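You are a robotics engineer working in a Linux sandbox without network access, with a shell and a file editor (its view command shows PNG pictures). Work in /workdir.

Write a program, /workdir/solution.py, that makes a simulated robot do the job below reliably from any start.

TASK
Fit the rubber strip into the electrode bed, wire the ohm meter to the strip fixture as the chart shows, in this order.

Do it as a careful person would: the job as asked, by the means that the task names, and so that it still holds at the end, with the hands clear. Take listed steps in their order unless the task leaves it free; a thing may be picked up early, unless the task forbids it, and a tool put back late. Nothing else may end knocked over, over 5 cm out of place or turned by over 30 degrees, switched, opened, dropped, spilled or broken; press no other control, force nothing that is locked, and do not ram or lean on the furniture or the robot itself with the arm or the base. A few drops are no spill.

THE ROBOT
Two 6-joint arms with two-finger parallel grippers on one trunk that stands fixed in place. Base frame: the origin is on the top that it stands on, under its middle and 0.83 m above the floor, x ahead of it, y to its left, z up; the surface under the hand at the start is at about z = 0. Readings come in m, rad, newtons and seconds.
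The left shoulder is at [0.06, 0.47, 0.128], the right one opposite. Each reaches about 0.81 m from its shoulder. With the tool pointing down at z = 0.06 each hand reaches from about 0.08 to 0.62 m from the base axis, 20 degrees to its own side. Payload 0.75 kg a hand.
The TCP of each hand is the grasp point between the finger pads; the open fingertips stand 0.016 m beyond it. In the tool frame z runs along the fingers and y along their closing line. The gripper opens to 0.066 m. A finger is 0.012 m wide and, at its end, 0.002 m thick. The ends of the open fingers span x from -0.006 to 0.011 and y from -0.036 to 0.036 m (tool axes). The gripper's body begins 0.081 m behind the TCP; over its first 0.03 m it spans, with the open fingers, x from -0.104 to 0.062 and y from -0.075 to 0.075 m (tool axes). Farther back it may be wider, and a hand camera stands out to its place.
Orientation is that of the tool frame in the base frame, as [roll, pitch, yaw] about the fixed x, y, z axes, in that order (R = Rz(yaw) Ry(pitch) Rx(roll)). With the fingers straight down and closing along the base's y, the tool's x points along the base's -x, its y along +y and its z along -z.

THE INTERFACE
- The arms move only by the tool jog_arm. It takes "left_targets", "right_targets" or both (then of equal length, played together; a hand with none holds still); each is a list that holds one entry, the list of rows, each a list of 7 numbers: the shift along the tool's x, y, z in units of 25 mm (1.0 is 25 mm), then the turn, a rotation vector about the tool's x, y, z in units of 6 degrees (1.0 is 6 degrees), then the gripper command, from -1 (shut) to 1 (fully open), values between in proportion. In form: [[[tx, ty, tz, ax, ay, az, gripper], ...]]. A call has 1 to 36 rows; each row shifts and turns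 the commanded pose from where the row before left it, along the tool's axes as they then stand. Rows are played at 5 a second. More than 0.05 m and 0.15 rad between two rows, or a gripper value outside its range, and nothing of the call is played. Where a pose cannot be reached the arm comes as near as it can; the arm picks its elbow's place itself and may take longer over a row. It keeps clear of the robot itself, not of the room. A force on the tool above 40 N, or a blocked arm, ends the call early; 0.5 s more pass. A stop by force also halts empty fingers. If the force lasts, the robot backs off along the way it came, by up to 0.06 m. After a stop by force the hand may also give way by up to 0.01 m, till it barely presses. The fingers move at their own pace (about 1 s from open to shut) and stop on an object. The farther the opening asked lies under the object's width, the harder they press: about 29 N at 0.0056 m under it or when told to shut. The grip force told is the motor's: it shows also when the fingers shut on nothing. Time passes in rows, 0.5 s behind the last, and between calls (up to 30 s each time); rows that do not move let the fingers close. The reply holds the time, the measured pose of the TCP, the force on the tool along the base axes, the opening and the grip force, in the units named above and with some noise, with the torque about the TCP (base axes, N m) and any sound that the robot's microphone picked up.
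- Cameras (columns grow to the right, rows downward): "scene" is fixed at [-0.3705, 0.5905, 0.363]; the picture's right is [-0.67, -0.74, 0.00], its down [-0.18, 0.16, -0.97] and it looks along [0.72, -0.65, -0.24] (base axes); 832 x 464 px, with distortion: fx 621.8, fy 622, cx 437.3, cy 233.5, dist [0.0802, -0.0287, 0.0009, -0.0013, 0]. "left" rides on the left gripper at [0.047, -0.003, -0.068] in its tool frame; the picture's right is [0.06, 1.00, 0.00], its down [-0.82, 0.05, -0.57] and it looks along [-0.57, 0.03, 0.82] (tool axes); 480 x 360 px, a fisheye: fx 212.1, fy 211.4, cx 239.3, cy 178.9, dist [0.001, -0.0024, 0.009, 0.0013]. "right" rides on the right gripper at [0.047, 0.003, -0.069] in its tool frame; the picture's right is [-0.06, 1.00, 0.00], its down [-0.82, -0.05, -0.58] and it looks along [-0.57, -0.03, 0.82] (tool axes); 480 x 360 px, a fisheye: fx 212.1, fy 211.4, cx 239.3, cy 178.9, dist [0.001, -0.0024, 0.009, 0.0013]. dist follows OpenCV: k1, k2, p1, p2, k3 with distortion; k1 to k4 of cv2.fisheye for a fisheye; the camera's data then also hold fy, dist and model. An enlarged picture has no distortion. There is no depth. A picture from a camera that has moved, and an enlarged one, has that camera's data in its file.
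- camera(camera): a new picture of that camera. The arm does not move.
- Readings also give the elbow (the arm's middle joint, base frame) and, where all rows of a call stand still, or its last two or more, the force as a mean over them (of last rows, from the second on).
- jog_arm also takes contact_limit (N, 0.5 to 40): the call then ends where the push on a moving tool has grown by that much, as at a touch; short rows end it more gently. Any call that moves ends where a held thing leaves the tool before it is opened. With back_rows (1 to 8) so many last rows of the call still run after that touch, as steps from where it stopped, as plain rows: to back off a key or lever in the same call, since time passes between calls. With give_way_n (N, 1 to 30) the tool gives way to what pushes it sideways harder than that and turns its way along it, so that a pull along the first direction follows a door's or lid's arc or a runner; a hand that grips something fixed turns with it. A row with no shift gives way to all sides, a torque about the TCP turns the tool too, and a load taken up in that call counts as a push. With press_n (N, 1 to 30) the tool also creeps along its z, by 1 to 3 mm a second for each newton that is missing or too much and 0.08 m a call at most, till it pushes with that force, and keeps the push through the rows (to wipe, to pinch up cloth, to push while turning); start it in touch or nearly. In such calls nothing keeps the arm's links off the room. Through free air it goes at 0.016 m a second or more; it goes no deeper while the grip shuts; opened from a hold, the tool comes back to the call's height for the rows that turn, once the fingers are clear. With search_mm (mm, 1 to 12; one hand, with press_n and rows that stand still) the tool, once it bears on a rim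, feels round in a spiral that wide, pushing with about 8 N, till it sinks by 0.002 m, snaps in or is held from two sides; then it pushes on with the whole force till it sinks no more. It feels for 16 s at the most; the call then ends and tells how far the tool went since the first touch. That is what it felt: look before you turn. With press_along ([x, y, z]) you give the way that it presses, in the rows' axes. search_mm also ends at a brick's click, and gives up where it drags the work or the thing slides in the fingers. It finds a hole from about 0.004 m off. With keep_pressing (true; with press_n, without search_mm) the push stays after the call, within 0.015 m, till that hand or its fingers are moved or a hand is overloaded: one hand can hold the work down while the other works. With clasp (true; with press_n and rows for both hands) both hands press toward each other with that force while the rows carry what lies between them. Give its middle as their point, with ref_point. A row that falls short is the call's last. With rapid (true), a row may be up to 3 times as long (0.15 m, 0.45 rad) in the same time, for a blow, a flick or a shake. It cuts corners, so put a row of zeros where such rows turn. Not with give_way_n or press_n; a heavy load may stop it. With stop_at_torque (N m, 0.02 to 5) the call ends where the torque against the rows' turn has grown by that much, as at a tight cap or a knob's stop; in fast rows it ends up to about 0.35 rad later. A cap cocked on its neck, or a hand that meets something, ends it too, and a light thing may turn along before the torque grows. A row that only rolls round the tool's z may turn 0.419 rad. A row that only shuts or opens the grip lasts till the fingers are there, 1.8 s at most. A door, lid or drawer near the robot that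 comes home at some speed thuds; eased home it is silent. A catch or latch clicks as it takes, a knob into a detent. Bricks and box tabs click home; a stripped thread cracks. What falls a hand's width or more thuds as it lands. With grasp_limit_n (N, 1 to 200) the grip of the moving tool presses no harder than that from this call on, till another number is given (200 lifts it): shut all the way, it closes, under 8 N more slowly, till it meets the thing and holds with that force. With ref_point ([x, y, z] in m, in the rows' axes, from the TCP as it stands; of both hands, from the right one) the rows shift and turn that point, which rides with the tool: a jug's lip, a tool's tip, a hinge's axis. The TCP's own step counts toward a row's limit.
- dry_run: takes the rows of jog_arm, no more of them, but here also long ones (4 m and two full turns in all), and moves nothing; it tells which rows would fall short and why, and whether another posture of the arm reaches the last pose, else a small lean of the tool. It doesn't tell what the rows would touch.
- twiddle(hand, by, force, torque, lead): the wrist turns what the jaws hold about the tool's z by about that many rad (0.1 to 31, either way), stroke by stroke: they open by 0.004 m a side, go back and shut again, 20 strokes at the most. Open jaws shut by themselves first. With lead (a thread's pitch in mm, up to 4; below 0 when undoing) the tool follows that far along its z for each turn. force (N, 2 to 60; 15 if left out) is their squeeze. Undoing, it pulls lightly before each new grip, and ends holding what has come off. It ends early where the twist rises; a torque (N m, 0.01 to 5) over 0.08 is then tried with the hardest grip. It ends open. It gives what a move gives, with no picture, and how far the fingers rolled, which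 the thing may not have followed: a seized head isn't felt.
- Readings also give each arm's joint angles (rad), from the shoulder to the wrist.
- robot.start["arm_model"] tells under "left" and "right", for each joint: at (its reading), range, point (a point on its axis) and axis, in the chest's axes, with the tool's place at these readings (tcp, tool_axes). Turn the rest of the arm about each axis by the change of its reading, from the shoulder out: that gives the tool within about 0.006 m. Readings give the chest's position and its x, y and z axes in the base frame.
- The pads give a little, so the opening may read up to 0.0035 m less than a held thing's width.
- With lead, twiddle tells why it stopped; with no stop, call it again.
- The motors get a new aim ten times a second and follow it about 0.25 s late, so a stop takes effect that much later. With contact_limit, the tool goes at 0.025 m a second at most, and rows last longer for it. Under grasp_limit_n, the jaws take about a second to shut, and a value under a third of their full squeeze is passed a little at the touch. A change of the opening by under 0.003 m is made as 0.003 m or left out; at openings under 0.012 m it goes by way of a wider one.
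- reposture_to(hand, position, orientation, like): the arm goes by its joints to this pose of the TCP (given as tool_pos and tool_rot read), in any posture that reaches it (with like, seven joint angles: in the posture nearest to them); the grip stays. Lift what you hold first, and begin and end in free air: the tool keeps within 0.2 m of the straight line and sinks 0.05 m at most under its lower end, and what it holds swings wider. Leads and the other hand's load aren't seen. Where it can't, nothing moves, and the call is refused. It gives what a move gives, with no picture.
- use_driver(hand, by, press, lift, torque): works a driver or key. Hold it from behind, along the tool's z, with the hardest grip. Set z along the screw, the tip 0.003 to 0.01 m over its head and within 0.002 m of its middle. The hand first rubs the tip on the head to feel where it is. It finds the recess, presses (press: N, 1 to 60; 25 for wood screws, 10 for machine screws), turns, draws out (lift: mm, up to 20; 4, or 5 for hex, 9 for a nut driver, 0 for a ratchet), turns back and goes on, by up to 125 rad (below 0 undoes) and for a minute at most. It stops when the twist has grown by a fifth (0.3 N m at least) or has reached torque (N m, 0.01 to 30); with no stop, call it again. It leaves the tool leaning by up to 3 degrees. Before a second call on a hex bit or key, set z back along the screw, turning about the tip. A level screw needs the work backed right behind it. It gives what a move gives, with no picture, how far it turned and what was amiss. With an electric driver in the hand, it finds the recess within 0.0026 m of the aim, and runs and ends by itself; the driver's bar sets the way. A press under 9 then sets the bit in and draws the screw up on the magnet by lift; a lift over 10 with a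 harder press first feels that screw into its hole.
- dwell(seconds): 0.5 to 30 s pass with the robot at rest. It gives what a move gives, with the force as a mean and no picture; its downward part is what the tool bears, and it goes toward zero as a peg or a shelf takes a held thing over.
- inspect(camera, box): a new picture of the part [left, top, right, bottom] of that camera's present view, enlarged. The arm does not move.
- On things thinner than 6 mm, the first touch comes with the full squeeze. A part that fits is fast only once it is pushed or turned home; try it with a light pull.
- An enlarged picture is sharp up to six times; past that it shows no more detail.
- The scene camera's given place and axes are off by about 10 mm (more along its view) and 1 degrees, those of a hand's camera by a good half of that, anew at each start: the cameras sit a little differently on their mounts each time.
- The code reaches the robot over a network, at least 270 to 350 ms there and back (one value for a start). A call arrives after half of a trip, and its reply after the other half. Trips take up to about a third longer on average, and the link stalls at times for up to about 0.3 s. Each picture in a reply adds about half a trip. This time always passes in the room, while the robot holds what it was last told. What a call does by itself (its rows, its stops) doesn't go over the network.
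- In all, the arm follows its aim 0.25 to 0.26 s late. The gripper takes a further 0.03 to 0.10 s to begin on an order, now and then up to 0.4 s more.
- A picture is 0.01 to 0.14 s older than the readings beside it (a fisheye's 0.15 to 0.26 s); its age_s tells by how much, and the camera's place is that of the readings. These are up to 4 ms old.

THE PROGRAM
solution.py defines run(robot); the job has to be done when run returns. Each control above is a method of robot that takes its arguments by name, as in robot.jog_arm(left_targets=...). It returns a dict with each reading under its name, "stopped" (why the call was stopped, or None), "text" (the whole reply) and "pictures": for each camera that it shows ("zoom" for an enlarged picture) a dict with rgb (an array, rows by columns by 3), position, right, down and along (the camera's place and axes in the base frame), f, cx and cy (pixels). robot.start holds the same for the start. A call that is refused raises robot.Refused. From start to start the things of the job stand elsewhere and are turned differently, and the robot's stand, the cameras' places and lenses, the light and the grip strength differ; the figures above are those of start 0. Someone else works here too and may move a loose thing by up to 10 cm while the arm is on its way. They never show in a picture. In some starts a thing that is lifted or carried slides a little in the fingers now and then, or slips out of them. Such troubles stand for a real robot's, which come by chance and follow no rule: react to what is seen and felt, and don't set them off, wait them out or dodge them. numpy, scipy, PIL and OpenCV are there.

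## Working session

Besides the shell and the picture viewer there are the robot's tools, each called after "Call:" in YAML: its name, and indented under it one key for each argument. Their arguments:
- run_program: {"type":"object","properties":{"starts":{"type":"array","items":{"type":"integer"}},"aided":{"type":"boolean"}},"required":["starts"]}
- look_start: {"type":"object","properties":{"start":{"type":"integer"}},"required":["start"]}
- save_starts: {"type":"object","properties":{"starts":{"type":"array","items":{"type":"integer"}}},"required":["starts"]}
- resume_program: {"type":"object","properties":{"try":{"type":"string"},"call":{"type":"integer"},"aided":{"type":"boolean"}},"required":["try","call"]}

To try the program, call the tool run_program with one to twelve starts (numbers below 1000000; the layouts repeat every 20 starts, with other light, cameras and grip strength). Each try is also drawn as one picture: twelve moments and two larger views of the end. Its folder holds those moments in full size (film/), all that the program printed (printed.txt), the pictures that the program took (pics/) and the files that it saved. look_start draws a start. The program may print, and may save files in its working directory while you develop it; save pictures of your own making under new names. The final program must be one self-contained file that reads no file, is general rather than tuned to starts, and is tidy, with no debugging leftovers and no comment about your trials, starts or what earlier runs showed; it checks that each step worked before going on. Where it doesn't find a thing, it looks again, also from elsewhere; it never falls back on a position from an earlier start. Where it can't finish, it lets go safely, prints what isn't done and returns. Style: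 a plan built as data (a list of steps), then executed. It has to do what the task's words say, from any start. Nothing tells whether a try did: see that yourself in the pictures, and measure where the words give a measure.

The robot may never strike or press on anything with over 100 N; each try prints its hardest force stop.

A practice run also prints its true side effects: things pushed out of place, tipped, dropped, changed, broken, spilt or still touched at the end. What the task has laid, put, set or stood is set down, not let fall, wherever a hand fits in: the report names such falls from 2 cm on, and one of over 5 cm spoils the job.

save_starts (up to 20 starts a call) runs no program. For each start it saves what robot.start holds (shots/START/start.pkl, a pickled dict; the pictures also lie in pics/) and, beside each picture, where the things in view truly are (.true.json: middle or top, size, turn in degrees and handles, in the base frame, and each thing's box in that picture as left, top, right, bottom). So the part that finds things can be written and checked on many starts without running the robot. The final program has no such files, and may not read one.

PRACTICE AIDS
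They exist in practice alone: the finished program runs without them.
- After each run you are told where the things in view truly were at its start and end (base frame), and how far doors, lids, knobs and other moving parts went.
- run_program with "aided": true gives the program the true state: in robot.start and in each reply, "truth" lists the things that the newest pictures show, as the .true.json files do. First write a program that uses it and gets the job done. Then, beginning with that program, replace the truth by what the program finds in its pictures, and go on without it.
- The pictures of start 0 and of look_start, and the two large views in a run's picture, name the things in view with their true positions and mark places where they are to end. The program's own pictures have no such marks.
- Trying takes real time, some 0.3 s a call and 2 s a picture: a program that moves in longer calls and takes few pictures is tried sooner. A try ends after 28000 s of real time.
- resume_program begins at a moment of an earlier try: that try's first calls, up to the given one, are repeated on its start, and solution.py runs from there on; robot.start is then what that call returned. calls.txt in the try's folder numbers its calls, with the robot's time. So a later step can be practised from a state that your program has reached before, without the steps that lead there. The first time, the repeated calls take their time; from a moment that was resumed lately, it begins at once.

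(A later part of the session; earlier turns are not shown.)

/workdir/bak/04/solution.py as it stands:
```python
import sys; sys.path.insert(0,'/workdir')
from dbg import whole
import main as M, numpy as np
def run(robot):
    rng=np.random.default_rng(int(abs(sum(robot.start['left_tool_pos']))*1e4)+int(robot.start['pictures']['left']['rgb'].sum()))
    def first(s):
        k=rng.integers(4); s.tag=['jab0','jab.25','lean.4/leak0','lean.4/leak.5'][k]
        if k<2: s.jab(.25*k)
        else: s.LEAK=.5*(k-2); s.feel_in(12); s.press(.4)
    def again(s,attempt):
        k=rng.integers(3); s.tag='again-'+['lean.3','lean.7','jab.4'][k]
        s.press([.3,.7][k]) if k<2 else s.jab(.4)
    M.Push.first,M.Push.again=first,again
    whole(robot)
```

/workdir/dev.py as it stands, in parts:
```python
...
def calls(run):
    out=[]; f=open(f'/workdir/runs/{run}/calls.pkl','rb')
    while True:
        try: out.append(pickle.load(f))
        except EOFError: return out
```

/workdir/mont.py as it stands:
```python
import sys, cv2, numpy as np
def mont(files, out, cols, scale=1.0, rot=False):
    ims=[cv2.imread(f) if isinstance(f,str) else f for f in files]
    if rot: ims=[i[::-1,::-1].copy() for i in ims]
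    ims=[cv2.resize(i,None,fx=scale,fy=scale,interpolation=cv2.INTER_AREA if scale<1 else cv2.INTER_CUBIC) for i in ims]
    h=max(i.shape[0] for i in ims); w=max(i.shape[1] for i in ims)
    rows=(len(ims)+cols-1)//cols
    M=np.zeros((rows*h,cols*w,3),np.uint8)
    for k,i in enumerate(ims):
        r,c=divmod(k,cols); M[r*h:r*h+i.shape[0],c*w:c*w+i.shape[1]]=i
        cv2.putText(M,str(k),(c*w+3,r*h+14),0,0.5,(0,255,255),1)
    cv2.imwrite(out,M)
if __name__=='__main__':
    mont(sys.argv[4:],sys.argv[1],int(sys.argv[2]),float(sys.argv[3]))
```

```bash
cd /workdir && sed -n 400,800p p7_job.py; cat faults.py; cat build.sh; cat solution.py
```

```text
        rests = {arm: rest for arm, rest in rests.items() if np.linalg.norm((arm.tool - rest)[:3, 3]) > 0.03}
        if rests:
            self.travel(rests)

    # ---- finding, taking and leaving loose things

    def spot(self, thing, picture, middle, size):
        """Where a picture suggests that the thing lies, within a square round a place; the best first."""
        found = find_flat(picture, thing.colour, thing.TEMPLATE, middle, (size, size), 0.45)
        feet = [arm.chain.points[0][:2] for arm in self.rig.arms]
        return [T for _, T in found if np.linalg.norm(T[:2, 3] - feet, axis=1).min() > 0.13]

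    def look_out(self, arms, lookout):
        """A picture from each of these hands, high over the table, and the middle of what it shows."""
        between = np.mean([box[1] for box in self.rig.boxes.values()]) / 3
        places = {arm: np.multiply(lookout, [1, arm.sign, 1]) + Y * between for arm in arms}
        for arm in arms:
            arm.set_opening(FULL_OPENING)
        self.travel({arm: hand_pose(place) for arm, place in places.items()})
        return [(arm, self.rig.look(arm), place * [1, 1, 0] + X * 0.04) for arm, place in places.items()]

    def measure(self, thing, arm, place):
        """Look closely with a hand at a place where the thing seems to lie; gives its fit, or None."""
        picture = self.rig.look(arm, apply(place, thing.SPAN), margin=20)
        guesses = [*self.spot(thing, picture, place[:3, 3], 0.2)[:2], place]
        fit = thing.fit(picture, [(guess, thing.LYING) for guess in guesses if not self.is_taken(thing, guess)])
        return fit if fit and -0.006 < fit.T[2, 3] - self.floor_under(fit.T) < 0.035 else None

    def locate(self, thing, arm, picture, middle, size):
        """The thing's pose at a place that a hand's picture suggests and a close look bears out, or None."""
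        guesses = self.spot(thing, picture, middle, size)[:3]
        fits = [fit for guess in guesses if (fit := self.measure(thing, arm, guess))]
        return max(fits, key=lambda fit: fit.share).T if fits else None

    def floor_under(self, T):
        """The height of the box under a place, or of the table."""
        for name, (depth, half, height) in BOX_SIZE.items():
            x, y, _ = apply(inv(self.rig.box(name)), T[:3, 3])
            if 0 < x < depth and abs(y) < half:
                return height
        return 0.0

    def is_taken(self, thing, T):
        """Whether what lies at T is another thing, already in its seat."""
        return any(other.placed and other is not thing and other.colour == thing.colour
                   and np.linalg.norm((T - self.seat_of(other))[:2, 3]) < 0.025 for other in self.things)

    def search(self, things):
        """Find loose things of one kind, looking from one place after another."""
        found, kind = [], things[0]
        for lookout in self.LOOKOUTS:
            for arm, picture, middle in self.look_out(self.rig.arms, lookout):
                for height in kind.HEIGHTS:
                    for guess in self.spot(kind, picture, middle + Z * height, 0.5)[:3]:
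                        if len(found) < len(things) and not self.is_taken(kind, guess) \
                                and all(np.linalg.norm((guess - T)[:2, 3]) > 0.04 for T in found):
                            fit = self.measure(kind, arm, guess)
                            if fit and all(np.linalg.norm((fit.T - T)[:2, 3]) > 0.01 for T in found):
                                found.append(fit.T)
            if len(found) == len(things):
                break
        if not found:
            raise Trouble(f"the {kind.name} can't be found")
        if len(found) < len(things):
            things = [min(things, key=lambda thing: np.linalg.norm(found[0][:3, 3] - thing.arm.chain.points[0]))]
        for thing, T in zip(things, sorted(found, key=lambda T: -T[1, 3])):
            thing.place = T

    def has_room(self, arm, hand):
        """Whether the arm gets to this pose, clear of the boxes."""
        return self.room(hand) > 4 * MM and arm.reaches(hand)

    def grasp_of(self, thing):
        for hand in thing.grasps():
            if self.has_room(thing.arm, hand):
                return hand
        raise Trouble(f"there is no room to take the {thing.name}")

    def grasp(self, things):
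        """Look at things from just above, go down and shut the fingers on them."""
        self.park(self.idle_arms(things))
        asides = {}
        for thing in things:
            opening, asides[thing] = thing.APPROACHES[0] if thing.placed else next(thing.approaches)
            thing.arm.set_opening(opening)
        hands = {thing: self.grasp_of(thing) for thing in things}
        for _ in range(3):
            self.travel({thing.arm: shifted(hand, Z * 0.03) for thing, hand in hands.items()})
            for thing in things:
                if not thing.placed:
                    fit = self.measure(thing, thing.arm, thing.place)
                    if not fit:
                        raise Trouble(f"the {thing.name} isn't where it was")
                    thing.place = fit.T
            before, hands = hands, {thing: self.grasp_of(thing) for thing in things}
            steps = np.array([step_between(before[thing], hands[thing]) for thing in things])
            if np.abs(steps[:, :3]).max() < 0.015 and np.abs(steps[:, 3:]).max() < 15 * DEG:
                break
        self.lower(hands, asides)
        self.rig.set_jaws({thing.arm: 0.0 for thing in things})
        for thing in things:
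            thing.held = inv(thing.arm.tool) @ thing.place

    def lower(self, hands, asides):
        """Bring the open fingers down round things, but don't bear on anything that lies under them."""
        rig, routes = self.rig, {}
        for thing, hand in hands.items():
            landing = shifted(hand, asides[thing] * thing.place[:3, 0])
            landing = landing if self.has_room(thing.arm, landing) else hand
            routes[thing.arm] = [shifted(landing, Z * 0.018), shifted(landing, Z * 0.007), shifted(hand, Z * 0.007)]
        for attempt in range(4):
            slacks = {thing: thing.arm.slack for thing in hands}
            if attempt == 0:
                rig.move(routes, pace=0.012)
            else:
                rig.run_up({thing.arm: [shifted(hand, Z * up) for up in (0.007, 0.002, 0)]
                            for thing, hand in hands.items()}, 0.6)
            for thing, hand in list(hands.items()):
                miss = (thing.arm.tool - hand)[:3, 3]
                if thing.arm.force[2] > 13:
                    thing.arm.slack, hands[thing] = slacks[thing], shifted(hand, Z * max(miss[2], 0))
                    if miss[2] > 4.5 * MM:
                        rig.ease([thing.arm])
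                        raise Trouble(f"the fingers don't get down to the {thing.name}")
                elif (np.abs(miss) < [2.5 * MM, 2.5 * MM, 1.5 * MM]).all():
                    del hands[thing]
            if not hands:
                return

    def take(self, things):
        """Pick up these things, or one of them where both hands can't work at once."""
        if any(thing.place is None for thing in things):
            self.search(things)
        things = [thing for thing in things if thing.place is not None]
        if np.ptp([thing.place[1, 3] for thing in things]) < 0.2:
            things = things[:1]
        self.grasp(things)
        routes = {}
        for thing in things:
            thing.rest, out = thing.place, thing.hand_for(thing.way_out())
            out = out if self.has_room(thing.arm, out) else thing.arm.tool
            routes[thing.arm] = [out, shifted(out, Z * 0.02)]
        self.rig.move(routes, pace=0.012)
        for thing in things:
            self.view_held(thing)

    def check_grip(self, thing):
        if not thing.gripped:
            raise Trouble(f"the {thing.name} isn't in the fingers")
        if abs(thing.arm.opening - thing.WIDTH + 1.5 * MM) > 3 * MM:
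            self.put_down(self.in_hand())
            raise Trouble(f"the {thing.name} sits badly in the fingers")

    def view_held(self, thing, more=np.zeros((0, 3))):
        """Measure how a thing sits in the fingers; gives the picture, which also shows the further points."""
        self.check_grip(thing)
        if thing is self.strip and thing.held[0, 0] > 0:
            thing.held, thing.rest = (T @ level([0, 0, 0], np.pi) for T in (thing.held, thing.rest))
        picture = self.rig.look(thing.arm, np.vstack([apply(thing.carried, thing.SPAN), more]))
        hand = picture.eye @ inv(thing.arm.mount)
        fit = thing.fit(picture, [(hand @ thing.held, cov) for cov in (spread([3, 1.5, 2], 4), spread([7, 4, 4], 12))])
        if not fit:
            self.put_down(self.in_hand())
            raise Trouble(f"the {thing.name} can't be made out in the fingers")
        thing.held = inv(hand) @ fit.T
        return picture

    def release(self, things):
        self.rig.ease([thing.arm for thing in things])
        self.rig.set_jaws({thing.arm: thing.WIDTH + 0.011 for thing in things})
        backs = {thing.arm: thing.arm.tool @ pose(-Z * 0.02) for thing in things}
        for thing in things:
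            thing.place, thing.held = thing.carried, None
        self.rig.move({arm: [back, shifted(back, Z * 0.015)] for arm, back in backs.items()}, pace=0.015, rest=0)

    def rest_for(self, thing):
        """Where a thing was taken from; for a plug whose other end is plugged in, as near as the cord allows."""
        anchors = [self.seat_of(plug) for plug in self.plugs if plug.placed and plug.colour == thing.colour]
        gap = max((np.linalg.norm((anchor - thing.rest)[:3, 3]) for anchor in anchors), default=0)
        return thing.rest @ pose(-X * max(gap - CORD_LENGTH, 0) * (thing is not self.strip))

    def put_down(self, things):
        """Let go of things: in their seats if they have got there, else on the table."""
        hands = {thing.arm: thing.hand_for(self.rest_for(thing)) for thing in things if not thing.placed}
        if hands:
            self.travel({arm: shifted(hand, Z * 0.015) for arm, hand in hands.items()})
            self.rig.move({arm: [hand] for arm, hand in hands.items()}, pace=0.006)
        if things:
            self.release(things)

    # ---- the strip

    def survey_strip(self):
        rig, strip = self.rig, self.strip
        beside = apply(rig.box("fixture"), [0.03, -0.21, 0])
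        self.travel({strip.arm: hand_pose(beside + [-0.08, 0, 0.2])})
        strip.place = self.locate(strip, strip.arm, rig.look(strip.arm), beside + Z * strip.HEIGHTS[0], 0.4)

    def lay_strip(self):
        self.install([self.strip])

    def advance_strip(self, things):
        if not self.strip.placed:
            if self.strip.held is None:
                self.take(things)
            self.nest_strip(self.aim_strip())
            self.strip.placed = True
        self.put_down(self.in_hand())
        self.review([self.strip.arm])

    def aim_strip(self):
        """Measure the strip against the fixture's plain top, then the bed from right above it; gives its seat."""
        rig, strip, arm = self.rig, self.strip, self.strip.arm
        self.travel({arm: strip.hand_for(self.seat_of(strip) @ pose([0, -0.033, 0.023]))}, lowest=0.10)
        self.view_held(strip)
        seat = self.seat_of(strip)
        rig.move({arm: [strip.hand_for(shifted(seat, Z * 0.02))]}, pace=0.015)
        self.check_grip(strip)
        rig.doubt("fixture", 2, 0.5)
        picture = rig.look(arm, apply(seat, corners([-0.07, -0.045, -0.02], [0.06, 0.045, 0])))
        return self.seat_of(strip, self.sight(arm, picture, box_shape("fixture", 3)))

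    def nest_strip(self, seat):
        """Dip one corner of the strip into the bed, draw it against the walls there, and level it."""
        rig, strip, arm = self.rig, self.strip, self.strip.arm
        corner, seat = np.array([-50, -10, -3]) * MM, shifted(seat, Z * 2.5 * MM)

        def hand(shift, roll, pitch, yaw):
            axes = turn(Z * yaw * DEG) @ turn(-Y * pitch * DEG) @ turn(X * roll * DEG)
            return strip.hand_for(seat @ pose(np.multiply(shift, MM) + corner, axes) @ pose(-corner))

        def follow(stages):
            """A stage: the corner's shift (mm), the strip's turn (degrees), the push (N) and its point."""
            aims = arm.aims_for(arm.route([hand(shift, *angles) for shift, angles, _, _ in stages], [2] * len(stages)))
            leads = [arm.strain(apply(seat, corner * [end, 1, 1]), seat[:3, :3] @ push) for *_, push, end in stages]
            leads = [mean for before, lead in zip([0, *leads], leads) for mean in ((before + lead) / 2, lead)]
            rig.play({arm: arm.rows_to(np.add(aims, leads)) + arm.still_rows(1)})
            return (inv(seat) @ strip.carried)[:3, 3]

        for _ in range(4):
            rig.run_up({arm: [hand([4, 3, up], 11, 5, 0) for up in (15, 10, 7.5)]}, 0.6)
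            if np.abs(apply(inv(seat) @ strip.carried, corner) - corner - np.array([4, 3, 7.5]) * MM).max() < 1.5 * MM:
                break
        nested = follow([([4, 3, 0], (11, 5, 0), [0, 0, 0], 1), ([-1, 3, 0], (11, 5, 0), [-1, 0, 0], 1),
                         ([-1, 1, 0], (11, 5, 1), [-2, -1.5, 0], 1), ([-1, 1, 0], (11, 0, 1), [-2, -1.5, 0], 1),
                         ([-1, -1, 0], (11, 0, 0), [-2, -2.5, 0], 0), ([-1, -1, 0], (0, 0, 0), [-2, -2.5, -1], 0),
                         ([0, 0, -1], (0, 0, 0), [0, 0, -1], 0)])
        tugged = follow([([1, 1, 0], (0, 0, 0), [3.5, 3, 0], 0)])
        follow([([0, 0, -2], (0, 0, 0), [0, 0, 0], 0)])
        if np.abs([nested, tugged]).max() > 3.5 * MM:
            raise Trouble("the strip hasn't gone into the bed")

    # ---- the leads

    def survey_leads(self):
        """See where the plugs lie, and choose the order in which the leads are least in each other's way."""
        for arm, picture, middle in self.look_out(self.rig.arms, self.LOOKOUTS[0]):
            for plug in self.plugs:
                if plug.arm is arm:
                    plug.place = self.locate(plug, arm, picture, middle + [-0.04, 0, plug.HEIGHTS[0]], 0.32)
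        costs = {(a, b): self.hindrance(self.leads[a], self.leads[b]) for a, b in permutations(COLOURS, 2)}
        self.order = min(permutations(COLOURS), key=lambda order: sum(map(costs.get, combinations(order, 2))))

    def hindrance(self, wired, lying):
        """How much the plugs and the cord of one lead, once it is wired, will be in the way of taking another."""
        seats = [self.seat_of(plug) for plug in wired]
        bodies = np.vstack([apply(seat, np.outer(np.linspace(0, -0.04, 5), X)) for seat in seats])
        ends = bodies[[4, -1]]
        half, angle = (ends[0] - ends[1]) / 2, np.linspace(0, np.pi, 60)[:, None]
        bulge = np.sqrt(max(2 * (CORD_LENGTH / np.pi) ** 2 - half @ half, 0))
        cord = ends.mean(0) + np.cos(angle) * half - np.sin(angle) * bulge * seats[0][:3, 0]
        total = 0.0
        for plug, other in zip(lying, wired):
            if plug.place is not None:
                middle = apply(plug.place, -X * 0.012)
                for points, weight in ((bodies, 4), (cord, 1)):
                    total += weight * np.exp(-(((points - middle)[:, :2] / 0.025) ** 2).sum(1).min())
                total += 0.02 * (other.place is not None and other.place[0, 3] < plug.place[0, 3])
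        return total

    def wire(self, rank):
        self.install(self.leads[self.order[rank]])

    def advance_lead(self, plugs):
        loose = [plug for plug in plugs if plug.placed and not plug.fast]
        lying = [plug for plug in plugs if not plug.placed]
        if not self.in_hand() and (loose or lying):
            self.grasp(loose) if loose else self.take(lying)
        for plug in loose:
            if plug.held is not None:
                self.draw_out(plug)
        for _ in range(2):
            self.put_down([plug for plug in self.in_hand() if plug.placed])
            if self.in_hand():
                self.enter(self.aim_plugs(self.in_hand()))
        missed = [plug for plug in self.in_hand() if not plug.placed]
        self.put_down(self.in_hand())
        if missed:
            raise Trouble(f"the {missed[0].name} doesn't go home")
        self.review(self.rig.arms)

    def aim_plugs(self, plugs):
        """Bring held plugs before their sockets, and measure each with its socket in one picture."""
        rig = self.rig
        self.park(self.idle_arms(plugs))
        for plug in plugs:
            seats = [pose(plug.seat[:3, 3], turn(-X * plug.arm.sign * roll * DEG)) for roll in (0, 10, 20, -10, 30)]
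            seats = [seat for seat in seats if self.has_room(plug.arm, plug.hand_for(rig.box(plug.box) @ seat))]
            if not seats:
                self.put_down(self.in_hand())
                raise Trouble(f"the {plug.name} can't be put in the way it is held")
            plug.seat = seats[0]
        self.travel({p.arm: self.view_pose(p.arm, ([-60, p.arm.sign * p.seat[1, 3] / MM / 2, 105], 0, 35, 0))
                     for p in plugs}, lowest=0.06)
        for plug in plugs:
            self.check_grip(plug)
            self.sight(plug.arm, self.look_at_front(plug.arm))
        sockets = {plug: self.seat_of(plug) for plug in plugs}
        rig.move({p.arm: [p.hand_at(s, -17)] for p, s in sockets.items()}, pace=0.015, rest=0)
        rig.run_up({p.arm: [p.hand_at(s, depth) for depth in (-19, -13, -9)] for p, s in sockets.items()}, 1.0)
        for plug in plugs:
            picture = self.view_held(plug, apply(sockets[plug], [Z * 0.012]))
            sockets[plug] = self.seat_of(plug, self.sight(plug.arm, picture, socket_shape(plug.seat[:3, 3])))
        return sockets

    def enter(self, sockets):
        """Run the pins up to their sockets until they stand in line with them, and push them in."""
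        astray = sockets
        for _ in range(5):
            self.rig.run_up({p.arm: [p.hand_at(s, depth) for depth in (-11, -5.5, -2.5)]
                             for p, s in astray.items()}, 0.7)
            astray = {p: s for p, s in astray.items() if np.linalg.norm(p.tip_in(s)[1:]) > 0.9 * MM}
            if not astray:
                break
        for plug, socket in sockets.items():
            self.check_grip(plug)
            push = Push(self.rig, plug, socket)
            plug.placed = push.creep(3.5, 9)
            if plug.placed:
                push.jab()
            if not plug.fast:
                self.draw_out(plug)

    def draw_out(self, plug):
        """Take a plug that hasn't been heard to snap in back from its socket. If it withstands the pull, it is fast."""
        if plug.placed:
            plug.placed = plug.fast = not Push(self.rig, plug, plug.carried @ pose(X * 4 * MM), -1).creep(-2, 12)
            self.rig.doubt(plug.box, 3, 1)
        if not plug.placed:
            self.rig.move({plug.arm: [plug.hand_for(plug.carried @ pose(-X * 0.012))]}, pace=0.01)

    # ---- the end

    def clear_hands(self):
        self.take_stock()
        self.put_down(self.in_hand())
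        self.park(self.rig.arms)


PLAN = [
    ("find the meter and the fixture", Job.find_boxes),
    ("calibrate the arms", Job.calibrate),
    ("read the chart", Job.read_chart),
    ("look for the strip", Job.survey_strip),
    ("fit the strip into the electrode bed", Job.lay_strip),
    ("look over the leads", Job.survey_leads),
    *[(f"wire lead {rank + 1} of {len(COLOURS)}", Job.wire, rank) for rank in range(len(COLOURS))],
    ("clear the hands", Job.clear_hands),
]


def run(robot):
    job = Job(robot)
    for name, *step in PLAN:
        if not job.carry_out(*step):
            job.carry_out(Job.clear_hands)
            print(f"Could not {name}.", *[f"The {thing.name} isn't home." for thing in job.things if not thing.home])
            return
    print("The strip is in its bed and all five leads are plugged in.")
"""practice only: inject drops and wrong beliefs"""
import sys, os; sys.path.insert(0,'/workdir')
import dbg, main as M, numpy as np, traceback
from dbg import log
def drop(job,thing):
    rig=job.rig; log('FAULT drop',thing.name,thing.carried[:3,3]*1000)
    rig.set_jaws({thing.arm:thing.WIDTH+.012}); rig.set_jaws({thing.arm:0.}); raise M.Trouble('the held thing left the tool')
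def part_way(job,goals,share):
    g={}
    for arm,goal in goals.items():
        a,b=arm.posture(M.raised(arm.tool,.09)),arm.posture(M.raised(goal,.09))
        g[arm]=[M.raised(arm.tool,.09),M.raised(arm.tool_at(a+share*(b-a)),.09)]
    job.rig.move(g)
def arm_faults(job,faults):
    def once(name,cond,act,after=False):
        f=getattr(job,name); done=[]
        def g(*a,**k):
            if not after and not done and cond(*a): done.append(1); act(*a)
            r=f(*a,**k)
            if after and not done and cond(*a): done.append(1); act(*a)
            return r
        setattr(job,name,g)
    rank=lambda:len(job.due)-2
    for kind,*p in faults:
        s=job.strip
        if kind=='S_lift': once('aim_strip',lambda:1,lambda:drop(job,s))
        if kind=='S_mid':
            def act(p=p): part_way(job,{s.arm:s.hand_for(job.seat_of(s)@M.pose([0,-.033,.023]))},p[0]); drop(job,s)
            once('aim_strip',lambda:1,act)
        if kind=='S_top': once('view_held',lambda t,*a:t is s and t.carried[2,3]>.07,lambda *a:drop(job,s),True)
        if kind=='S_bed':
            def act(seat,p=p): job.rig.move({s.arm:[s.hand_for(seat@M.level(np.array(p[:3])*M.MM,p[3]*M.DEG))]},pace=.01); drop(job,s)
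            once('nest_strip',lambda *a:1,act)
        if kind=='S_slide':
            def act(seat,p=p): log('FAULT slide',p); s.held=s.held@M.level(np.array(p[:3])*M.MM,p[3]*M.DEG)
            once('nest_strip',lambda *a:1,act)
        if kind=='S_moved':
            def act(t,p=p): log('FAULT moved',p); s.place=M.shifted(s.place,np.array(p[:3])*M.MM)@M.level([0,0,0],p[3]*M.DEG)
            once('take',lambda t:1,act)
        if kind=='P_mid':
            def act(plugs,p=p):
                part_way(job,{q.arm:job.view_pose(q.arm,([-60,0,105],0,35,0)) for q in plugs},p[2]); drop(job,plugs[p[1]])
            once('aim_plugs',lambda plugs,p=p:rank()==p[0] and len(plugs)==2,act)
        if kind=='P_front':
            once('enter',lambda d,p=p:rank()==p[0] and len(d)==2,lambda d,p=p:drop(job,list(d)[p[1]]))
        if kind=='P_slide':
            def act(d,p=p): q=list(d)[p[1]]; log('FAULT slide',q.name,p[2]); q.held=q.held@M.step_pose(np.array(p[2])*([M.MM]*3+[M.DEG]*3))
            once('enter',lambda d,p=p:rank()==p[0] and len(d)==2,act)
        if kind=='B':
            def act(*a,p=p): log('FAULT box',p); job.rig.boxes[p[2]]=job.rig.boxes[p[2]]+np.array(p[3])*[M.MM,M.MM,0,M.DEG]
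            once(p[1],lambda *a,p=p:rank()==p[0],act)
def run_with(robot,table,leads=5):
    start=int(os.getcwd().split('start')[-1]); robot=dbg.hook(robot); init=M.Job.__init__
    def traced(job,r): init(job,r); dbg.trace(job); arm_faults(job,table[start])
    M.Job.__init__=traced
    M.PLAN[:]=[s for s in M.PLAN if s[1] is not M.Job.wire or s[2]<leads]
    try: M.run(robot)
    except Exception: log(traceback.format_exc()); print('CRASH',traceback.format_exc()[-300:])
#!/bin/bash
cd /workdir; cat p[0-9]_*.py > main.py
import sys; sys.path.insert(0,'/workdir')
from faults import run_with
T={500:[('S_lift',),('P_mid',0,0,.1),('P_front',1,1)],
   501:[('S_mid',.4),('P_mid',0,1,.5),('P_front',1,0)],
   502:[('S_mid',.75),('P_front',0,0),('P_mid',1,1,.9)],
   503:[('S_top',),('P_front',0,1),('P_mid',1,0,.6)],
   504:[('S_bed',6,5,20,6),('P_slide',0,0,[3,0,2,0,6,0]),('B',1,'aim_plugs','fixture',[40,-50,0,8])],
   505:[('S_slide',5,0,0,0),('B',0,'aim_plugs','meter',[30,60,0,-10]),('P_slide',1,1,[-4,0,-2,0,-8,0])],
   506:[('S_moved',40,-80,0,25),('B',-1,'aim_strip','fixture',[-30,-60,0,10]),('P_mid',0,0,1.),('P_mid',1,1,.25)],
   508:[('S_slide',0,0,3,5),('P_mid',0,1,1.),('P_mid',1,0,.35)]}
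def run(robot): run_with(robot,T,2)
```

```bash
cd /workdir && cat pc.py fitsat.py sh.sh dbg.py; ls runs/033_start500/pics | tail -40; ./sh.sh 033_start500 195 230 | cut -c1-220 | head -60
```

```text
"""pc.py RUN OUT COLS SCALE call... : montage of pictures of recorded calls (hand pictures turned upright)"""
import sys,cv2,numpy as np
from dev import calls
from mont import mont
c=calls(sys.argv[1]); ims=[]
for k in sys.argv[5:]:
    for n,p in c[int(k)][2]['pictures'].items():
        im=p['rgb'][...,::-1]; ims.append(np.ascontiguousarray(im if n=='scene' else im[::-1,::-1]))
mont(ims,sys.argv[2],int(sys.argv[3]),float(sys.argv[4]))
"""fitsat.py RUN OUT COLS SCALE call... : fits made at those calls (needs fits/index.txt)"""
import sys
from mont import mont
run=sys.argv[1]; idx=[l.split() for l in open(f'runs/{run}/fits/index.txt')]
sel=[l for l in idx if l[1] in sys.argv[5:]]
for l in sel: print(*l)
mont([f'runs/{run}/fits/{l[0]}' for l in sel],sys.argv[2],int(sys.argv[3]),float(sys.argv[4]))
#!/bin/bash
# sh.sh RUN FROM TO [grep -v pattern]
cd /workdir; awk -v a=$2 -v b=$3 '{n=substr($1,2)+0} n>=a && n<=b' runs/$1/log.txt | grep -v -E "${4:-  fit }" | cut -c1-${W:-140} | sed 's/^\[\([0-9]*\) [0-9]*s\]/\1/'
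"""practice wrapper: logs every call and draws every fit"""
import sys, pickle, os, time, cv2, numpy as np
sys.path.insert(0,'/workdir')
import main as M
from dev import Rec
np.set_printoptions(precision=2,suppress=True,linewidth=200)
LOG=None; NF=[0]; CLOCK=[0,0]
def log(*a):
    global LOG
    if LOG is None: LOG=open('log.txt','w')
    print(f'[{CLOCK[1]} {CLOCK[0]:.0f}s]',*a,file=LOG,flush=True)
def overlay(pic,shape,T,text='',sc=1):
    im=pic.rgb[...,::-1].astype(np.uint8); im=cv2.resize(im,None,fx=sc,fy=sc,interpolation=cv2.INTER_CUBIC)
    E=M.edges_in_view(pic,shape,T)
    for u in pic.project(M.apply(T,E[:,:3])): cv2.circle(im,tuple(int(v) for v in ((u+.5)*sc-.5)*16),14,(255,0,255),-1,cv2.LINE_AA,4)
    im=im[::-1,::-1].copy(); cv2.putText(im,text,(25,14),0,.45,(0,255,0),1); return im
_fit=M.fit_shape
def fit_shape(pic,tone,shape,expected,cov,*a,**k):
    f=_fit(pic,tone,shape,expected,cov,*a,**k); NF[0]+=1
    os.makedirs('fits',exist_ok=True); name=shape.__qualname__.split('.')[0]; d=M.step_between(expected,f.T)
    cv2.imwrite(f'fits/{NF[0]:03d}_{name}.jpg',overlay(pic,shape,f.T,f'{NF[0]} c{CLOCK[1]} {f.share:.2f} {f.count}'))
    open('fits/index.txt','w' if NF[0]==1 else 'a').write(f'{NF[0]:03d}_{name}.jpg {CLOCK[1]} {f.share:.2f} {f.count}\n')
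    if not os.path.exists('/workdir/quiet'): log(f'  fit {NF[0]} {name} share {f.share:.2f} n {f.count} d',d[:3]*1000,d[3:]/M.DEG,'sd',np.sqrt(np.diag(f.cov))[:3]*1000,np.sqrt(np.diag(f.cov))[3:]/M.DEG)
    return f
class Rec2(Rec):
    def __getattr__(s,n):
        fn=Rec.__getattr__(s,n)
        def call(**k):
            r=fn(**k); CLOCK[1]+=1; CLOCK[0]=r.get('clock',CLOCK[0]); s.last=r
            if 'truth' in r: s.truth=r['truth']
            extra=[l for l in r['text'].split('\n') if n not in('camera','inspect') and not l.startswith(('clock','left_','right_','chest','left joints','right joints'))]
            extra=[l for l in extra if not l.startswith(('stops so far','heard: snap'))]
            if r.get('stopped') and 'blocked' in r['stopped']: pass
            elif extra or r.get('stopped'): log('  !',n,extra)
            return r
        return call
def hook(robot):
    M.fit_shape=fit_shape; r=Rec2(robot); r.truth=robot.start.get('truth'); return r
def keep(job,name,**more):
    rig=job.rig; saved=dict(rig.__dict__)
    rig.__dict__={k:v for k,v in saved.items() if k!='robot' and not callable(v)}
    pickle.dump(({k:v for k,v in job.__dict__.items() if not callable(v)},more,CLOCK[1]),open(name+'.pkl','wb'))
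    rig.__dict__=saved
    log('checkpoint',name,CLOCK[1]); print('checkpoint',name,CLOCK[1])
def restore(robot,path):
    d,more,n=pickle.load(open(path,'rb')); job=M.Job.__new__(M.Job); job.__dict__.update(d); job.rig.robot=robot; CLOCK[1]=n
    return job,more
SHOTS=[]
def shot(rig,arm,tag,pts=None,**more):
    pic=rig.look(arm,pts); os.makedirs('sh',exist_ok=True)
    pickle.dump(dict(pic=pic,mount=arm.mount,opening=arm.opening,truth=rig.robot.truth,**more),open(f'sh/{CLOCK[1]:03d}_{tag}.pkl','wb'))
    cv2.imwrite(f'sh/{CLOCK[1]:03d}_{tag}.jpg',pic.rgb[::-1,::-1,::-1].astype(np.uint8))
    return pic
def tr(robot,n): return [(t.get('centre',t.get('top')),t['yaw'],t.get('tilt')) for t in (robot.truth or []) if n in t['name']]
def trace(job):
    import builtins
    M.print=lambda *a: (log('PRINT',*a),builtins.print(*a))
    def wrap(name,after=None,before=True):
        f=getattr(job,name)
        def g(*a,**k):
            if before: log('>',name,*[getattr(x,'name',getattr(x,'side',x)) for y in a for x in (y if isinstance(y,(list,dict,set)) else [y]) if not isinstance(x,np.ndarray)])
            r=f(*a,**k)
            if after: after(r,*a)
            return r
        setattr(job,name,g)
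    for n in 'search grasp aim_strip nest_strip advance_lead aim_plugs release review find_boxes rest_for'.split():
        if hasattr(job,n): wrap(n)
    F6=lambda v:' '.join('%5.1f'%x for x in np.r_[v[:3]*1000,v[3:]/M.DEG])
    P=M.Push; stroke=P.stroke; init=P.__init__; jab=P.jab
    def pinit(s,rig,plug,socket,*a):
        init(s,rig,plug,socket,*a); s.s0=socket; log('> push' if s.way>0 else '> pull',plug.name,F6(step_between(socket,plug.carried@M.pose(M.X*M.PIN))),'J3 %.2f'%plug.arm.joints[2],'roll %.0f'%(M.turn_vector(plug.seat[:3,:3])[0]/M.DEG))
    def pstroke(s,stages):
        stroke(s,stages); r=s.rig.robot.last; s.F=stages[0][1]
        log('  F %4.1f goal %4.1f'%stages[1][::-1] if stages[0][0]<25 else '  JAB %4.1f F %4.1f'%stages[0],F6(step_between(s.s0,s.plug.carried@M.pose(M.X*M.PIN))),s.arm.force,r.get('heard') or '',(r['stopped'] or '')[28:60])
    def pjab(s,*a):
        d=s.depth; jab(s,*a); log('  END',s.plug.name,getattr(s,'tag','jab'),'fast',s.plug.fast,'F',getattr(s,'F',0),'depth %.1f'%s.depth,'from %.1f'%d)
    P.__init__,P.stroke,P.jab=pinit,pstroke,pjab
    wrap('review',lambda r,*a: log('  boxes',*[f'{n} {b[:2]*1000} {b[3]/M.DEG:.1f}' for n,b in job.rig.boxes.items()]),False)
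    for t in job.things:
        def review(pic,seat,t=t,f=t.review):
            was=t.fast; f(pic,seat); v=step_between(seat,t.place) if t.place is not None else np.full(6,np.nan)
            near=[x for x in (job.rig.robot.truth or []) if (t.colour+' plug' if t is not job.strip else 'rubber strip')==x['name'] and 'centre' in x and np.linalg.norm(np.array(x['centre'])-seat[:3,3])<.04]
            log('  home?',t.name,'fast',was,'->',t.home,F6(v),[x['centre'] for x in near])
            os.makedirs('rev',exist_ok=True); fn=f'rev/{CLOCK[1]:03d}.pkl'
            if not os.path.exists(fn):
                q=M.copy(pic); q.rgb=None; pickle.dump((q,job.rig.robot.truth),open(fn,'wb'))
            with open(fn,'ab') as o: pickle.dump((t.name,t.colour,seat,was),o)
        t.review=review
    ru=job.rig.run_up
    def run_up(goals,*a):
        ru(goals,*a); log('  run_up',*[f'{arm.side} {(arm.tool-g[2])[:3,3]*1000} F {arm.force}' for arm,g in goals.items()])
    job.rig.run_up=run_up
from main import step_between
def whole(robot):
    import traceback
    robot=hook(robot); init=M.Job.__init__
    def traced(job,r): init(job,r); trace(job)
    M.Job.__init__=traced
    try: M.run(robot)
    except Exception: log(traceback.format_exc()); print('CRASH',traceback.format_exc()[-300:])
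612_zoom.json
612_zoom.png
613_zoom.json
613_zoom.png
614_zoom.json
614_zoom.png
615_zoom.json
615_zoom.png
616_zoom.json
616_zoom.png
618_left.json
618_left.png
619_right.json
619_right.png
620_zoom.json
620_zoom.png
621_zoom.json
621_zoom.png
622_zoom.json
622_zoom.png
623_zoom.json
623_zoom.png
624_zoom.json
624_zoom.png
625_zoom.json
625_zoom.png
627_left.json
627_left.png
628_right.json
628_right.png
629_zoom.json
629_zoom.png
630_zoom.json
630_zoom.png
631_zoom.json
631_zoom.png
632_zoom.json
632_zoom.png
633_zoom.json
633_zoom.png
195 > review left right
197   home? yellow plug for the meter fast True -> True   0.2  -0.0   0.0   0.0   0.0   0.0 [[0.341, 0.191, 0.032]]
197   home? black plug for the meter fast True -> True   0.1   0.0   0.0   0.0   0.0   0.0 [[0.342, 0.095, 0.032]]
198   home? strip fast False -> True  -0.0  -0.2  -0.3   1.0   0.2   0.0 [[0.387, -0.059, 0.07]]
198   home? yellow plug for the fixture fast True -> True   0.4   0.0   0.0   0.0   0.0   0.0 []
198   boxes fixture [351.4  -64.06] -1.2 meter [353.93 155.3 ] -0.2
198 > advance_lead black plug for the fixture
198 > search black plug for the fixture
```

```bash
cd /workdir && python3 pc.py 033_start500 v/a.png 2 1.6 199 200 206 207 2>&1 | tail -3; python3 pc.py 033_start501 v/b.png 2 1.6 43 44 58 59 2>&1 | tail -3
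```

```text
(no output)
```

View /workdir/v/a.png

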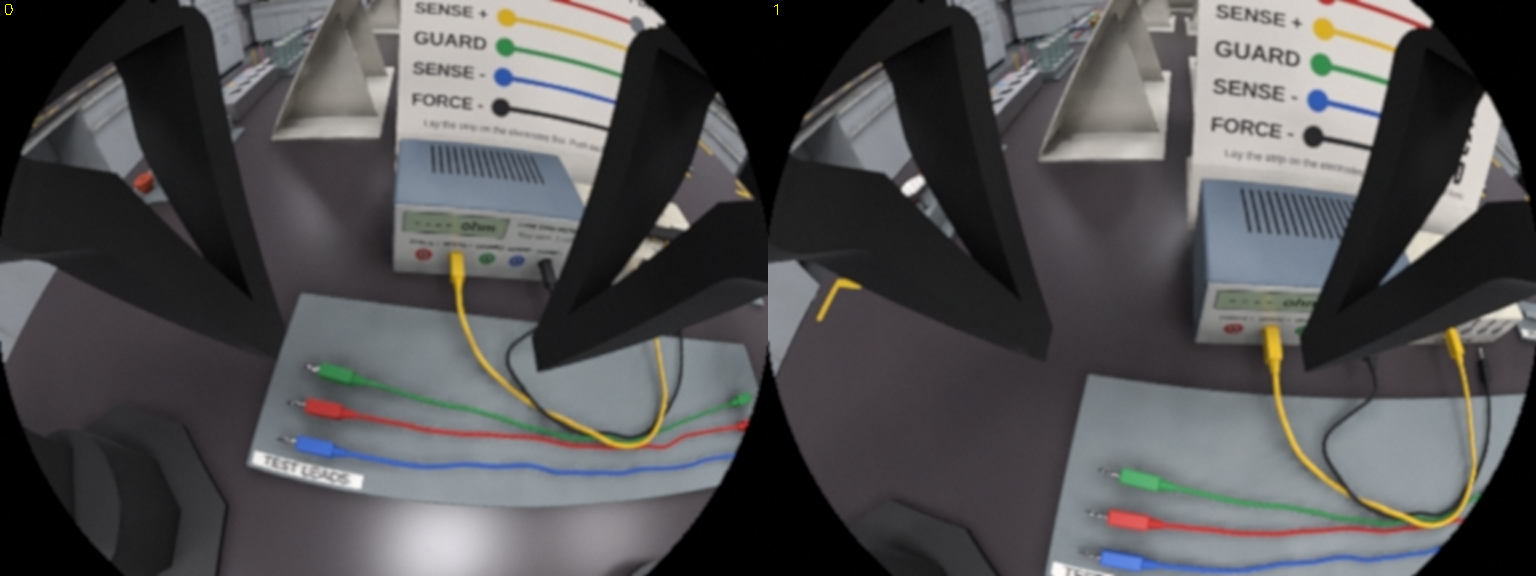

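View /workdir/v/b.png

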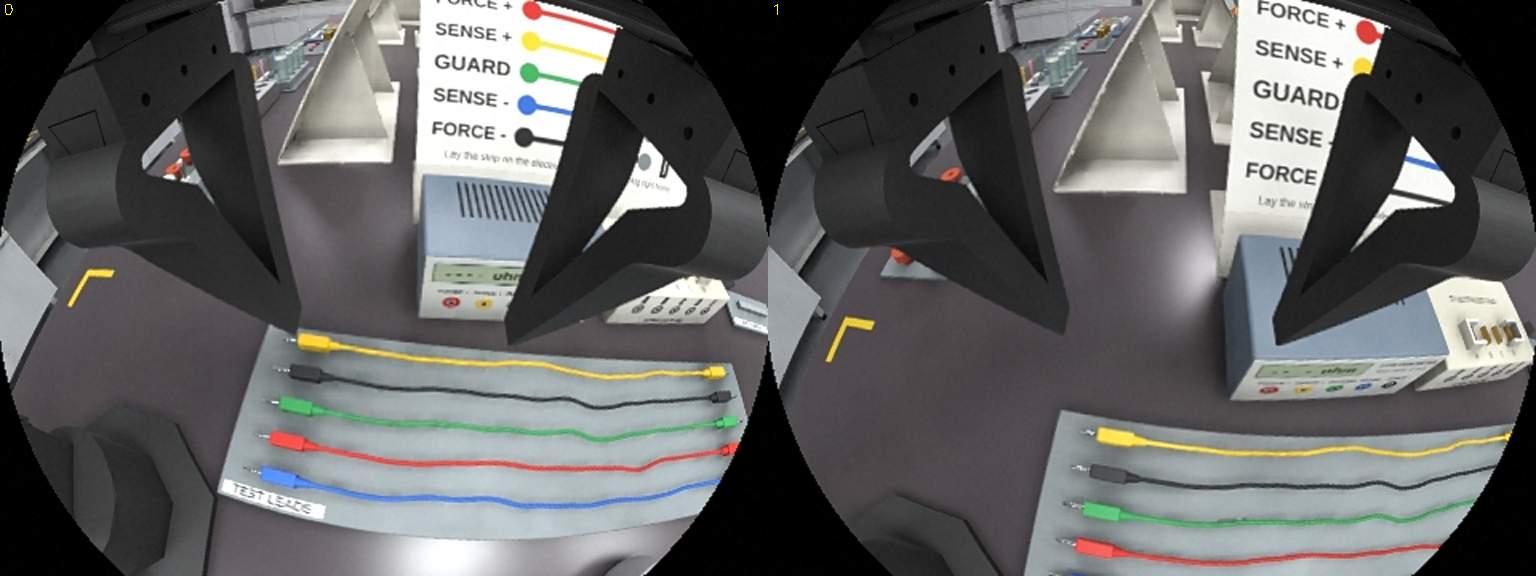

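```bash
cd /workdir && ls runs/033_start500/pics | awk -F_ '$1>=198 && $1<=240' | grep png | tr '\n' ' '; echo; ls runs/033_start501/pics | awk -F_ '$1>=40 && $1<=110' | grep -E "png" | tr '\n' ' '; python3 - <<'E'
from dev import calls
for r,a,b in (('033_start500',197,240),('033_start501',42,120)):
    c=calls(r); print(r,[(k,c[k][1].get('camera')) for k in range(a,b) if c[k][0]=='camera'])
E
```

```text
198_zoom.png 204_zoom.png 205_zoom.png 207_zoom.png 208_zoom.png 212_zoom.png 213_zoom.png 221_zoom.png 224_zoom.png 235_zoom.png 236_zoom.png 238_left.png 239_right.png 240_zoom.png 
040_zoom.png 046_zoom.png 056_left.png 057_right.png 058_zoom.png 059_zoom.png 060_zoom.png 061_zoom.png 062_zoom.png 064_zoom.png 065_zoom.png 066_zoom.png 067_zoom.png 068_zoom.png 070_zoom.png 071_zoom.png 074_left.png 075_right.png 076_zoom.png 077_zoom.png 078_zoom.png 079_zoom.png 081_zoom.png 082_zoom.png 083_zoom.png 084_zoom.png 085_zoom.png 087_zoom.png 088_zoom.png 089_zoom.png 090_zoom.png 093_left.png 094_right.png 095_zoom.png 096_zoom.png 097_zoom.png 098_zoom.png 099_zoom.png 101_zoom.png 102_zoom.png 103_zoom.png 104_zoom.png 105_zoom.png 106_zoom.png 108_zoom.png 110_left.png 033_start500 [(200, 'left'), (201, 'right'), (207, 'left'), (208, 'right'), (216, 'left'), (217, 'right'), (224, 'left'), (225, 'right'), (233, 'left'), (234, 'right')]
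033_start501 [(44, 'left'), (45, 'right'), (59, 'left'), (60, 'right'), (75, 'left'), (76, 'right'), (90, 'left'), (91, 'right'), (110, 'left'), (111, 'right')]
```

```bash
cd /workdir && python3 pc.py 033_start500 v/a.png 2 1.6 201 208 217 225 2>&1 | tail -3; python3 pc.py 033_start501 v/b.png 2 1.6 45 60 76 91 2>&1 | tail -3
```

```text
(no output)
```

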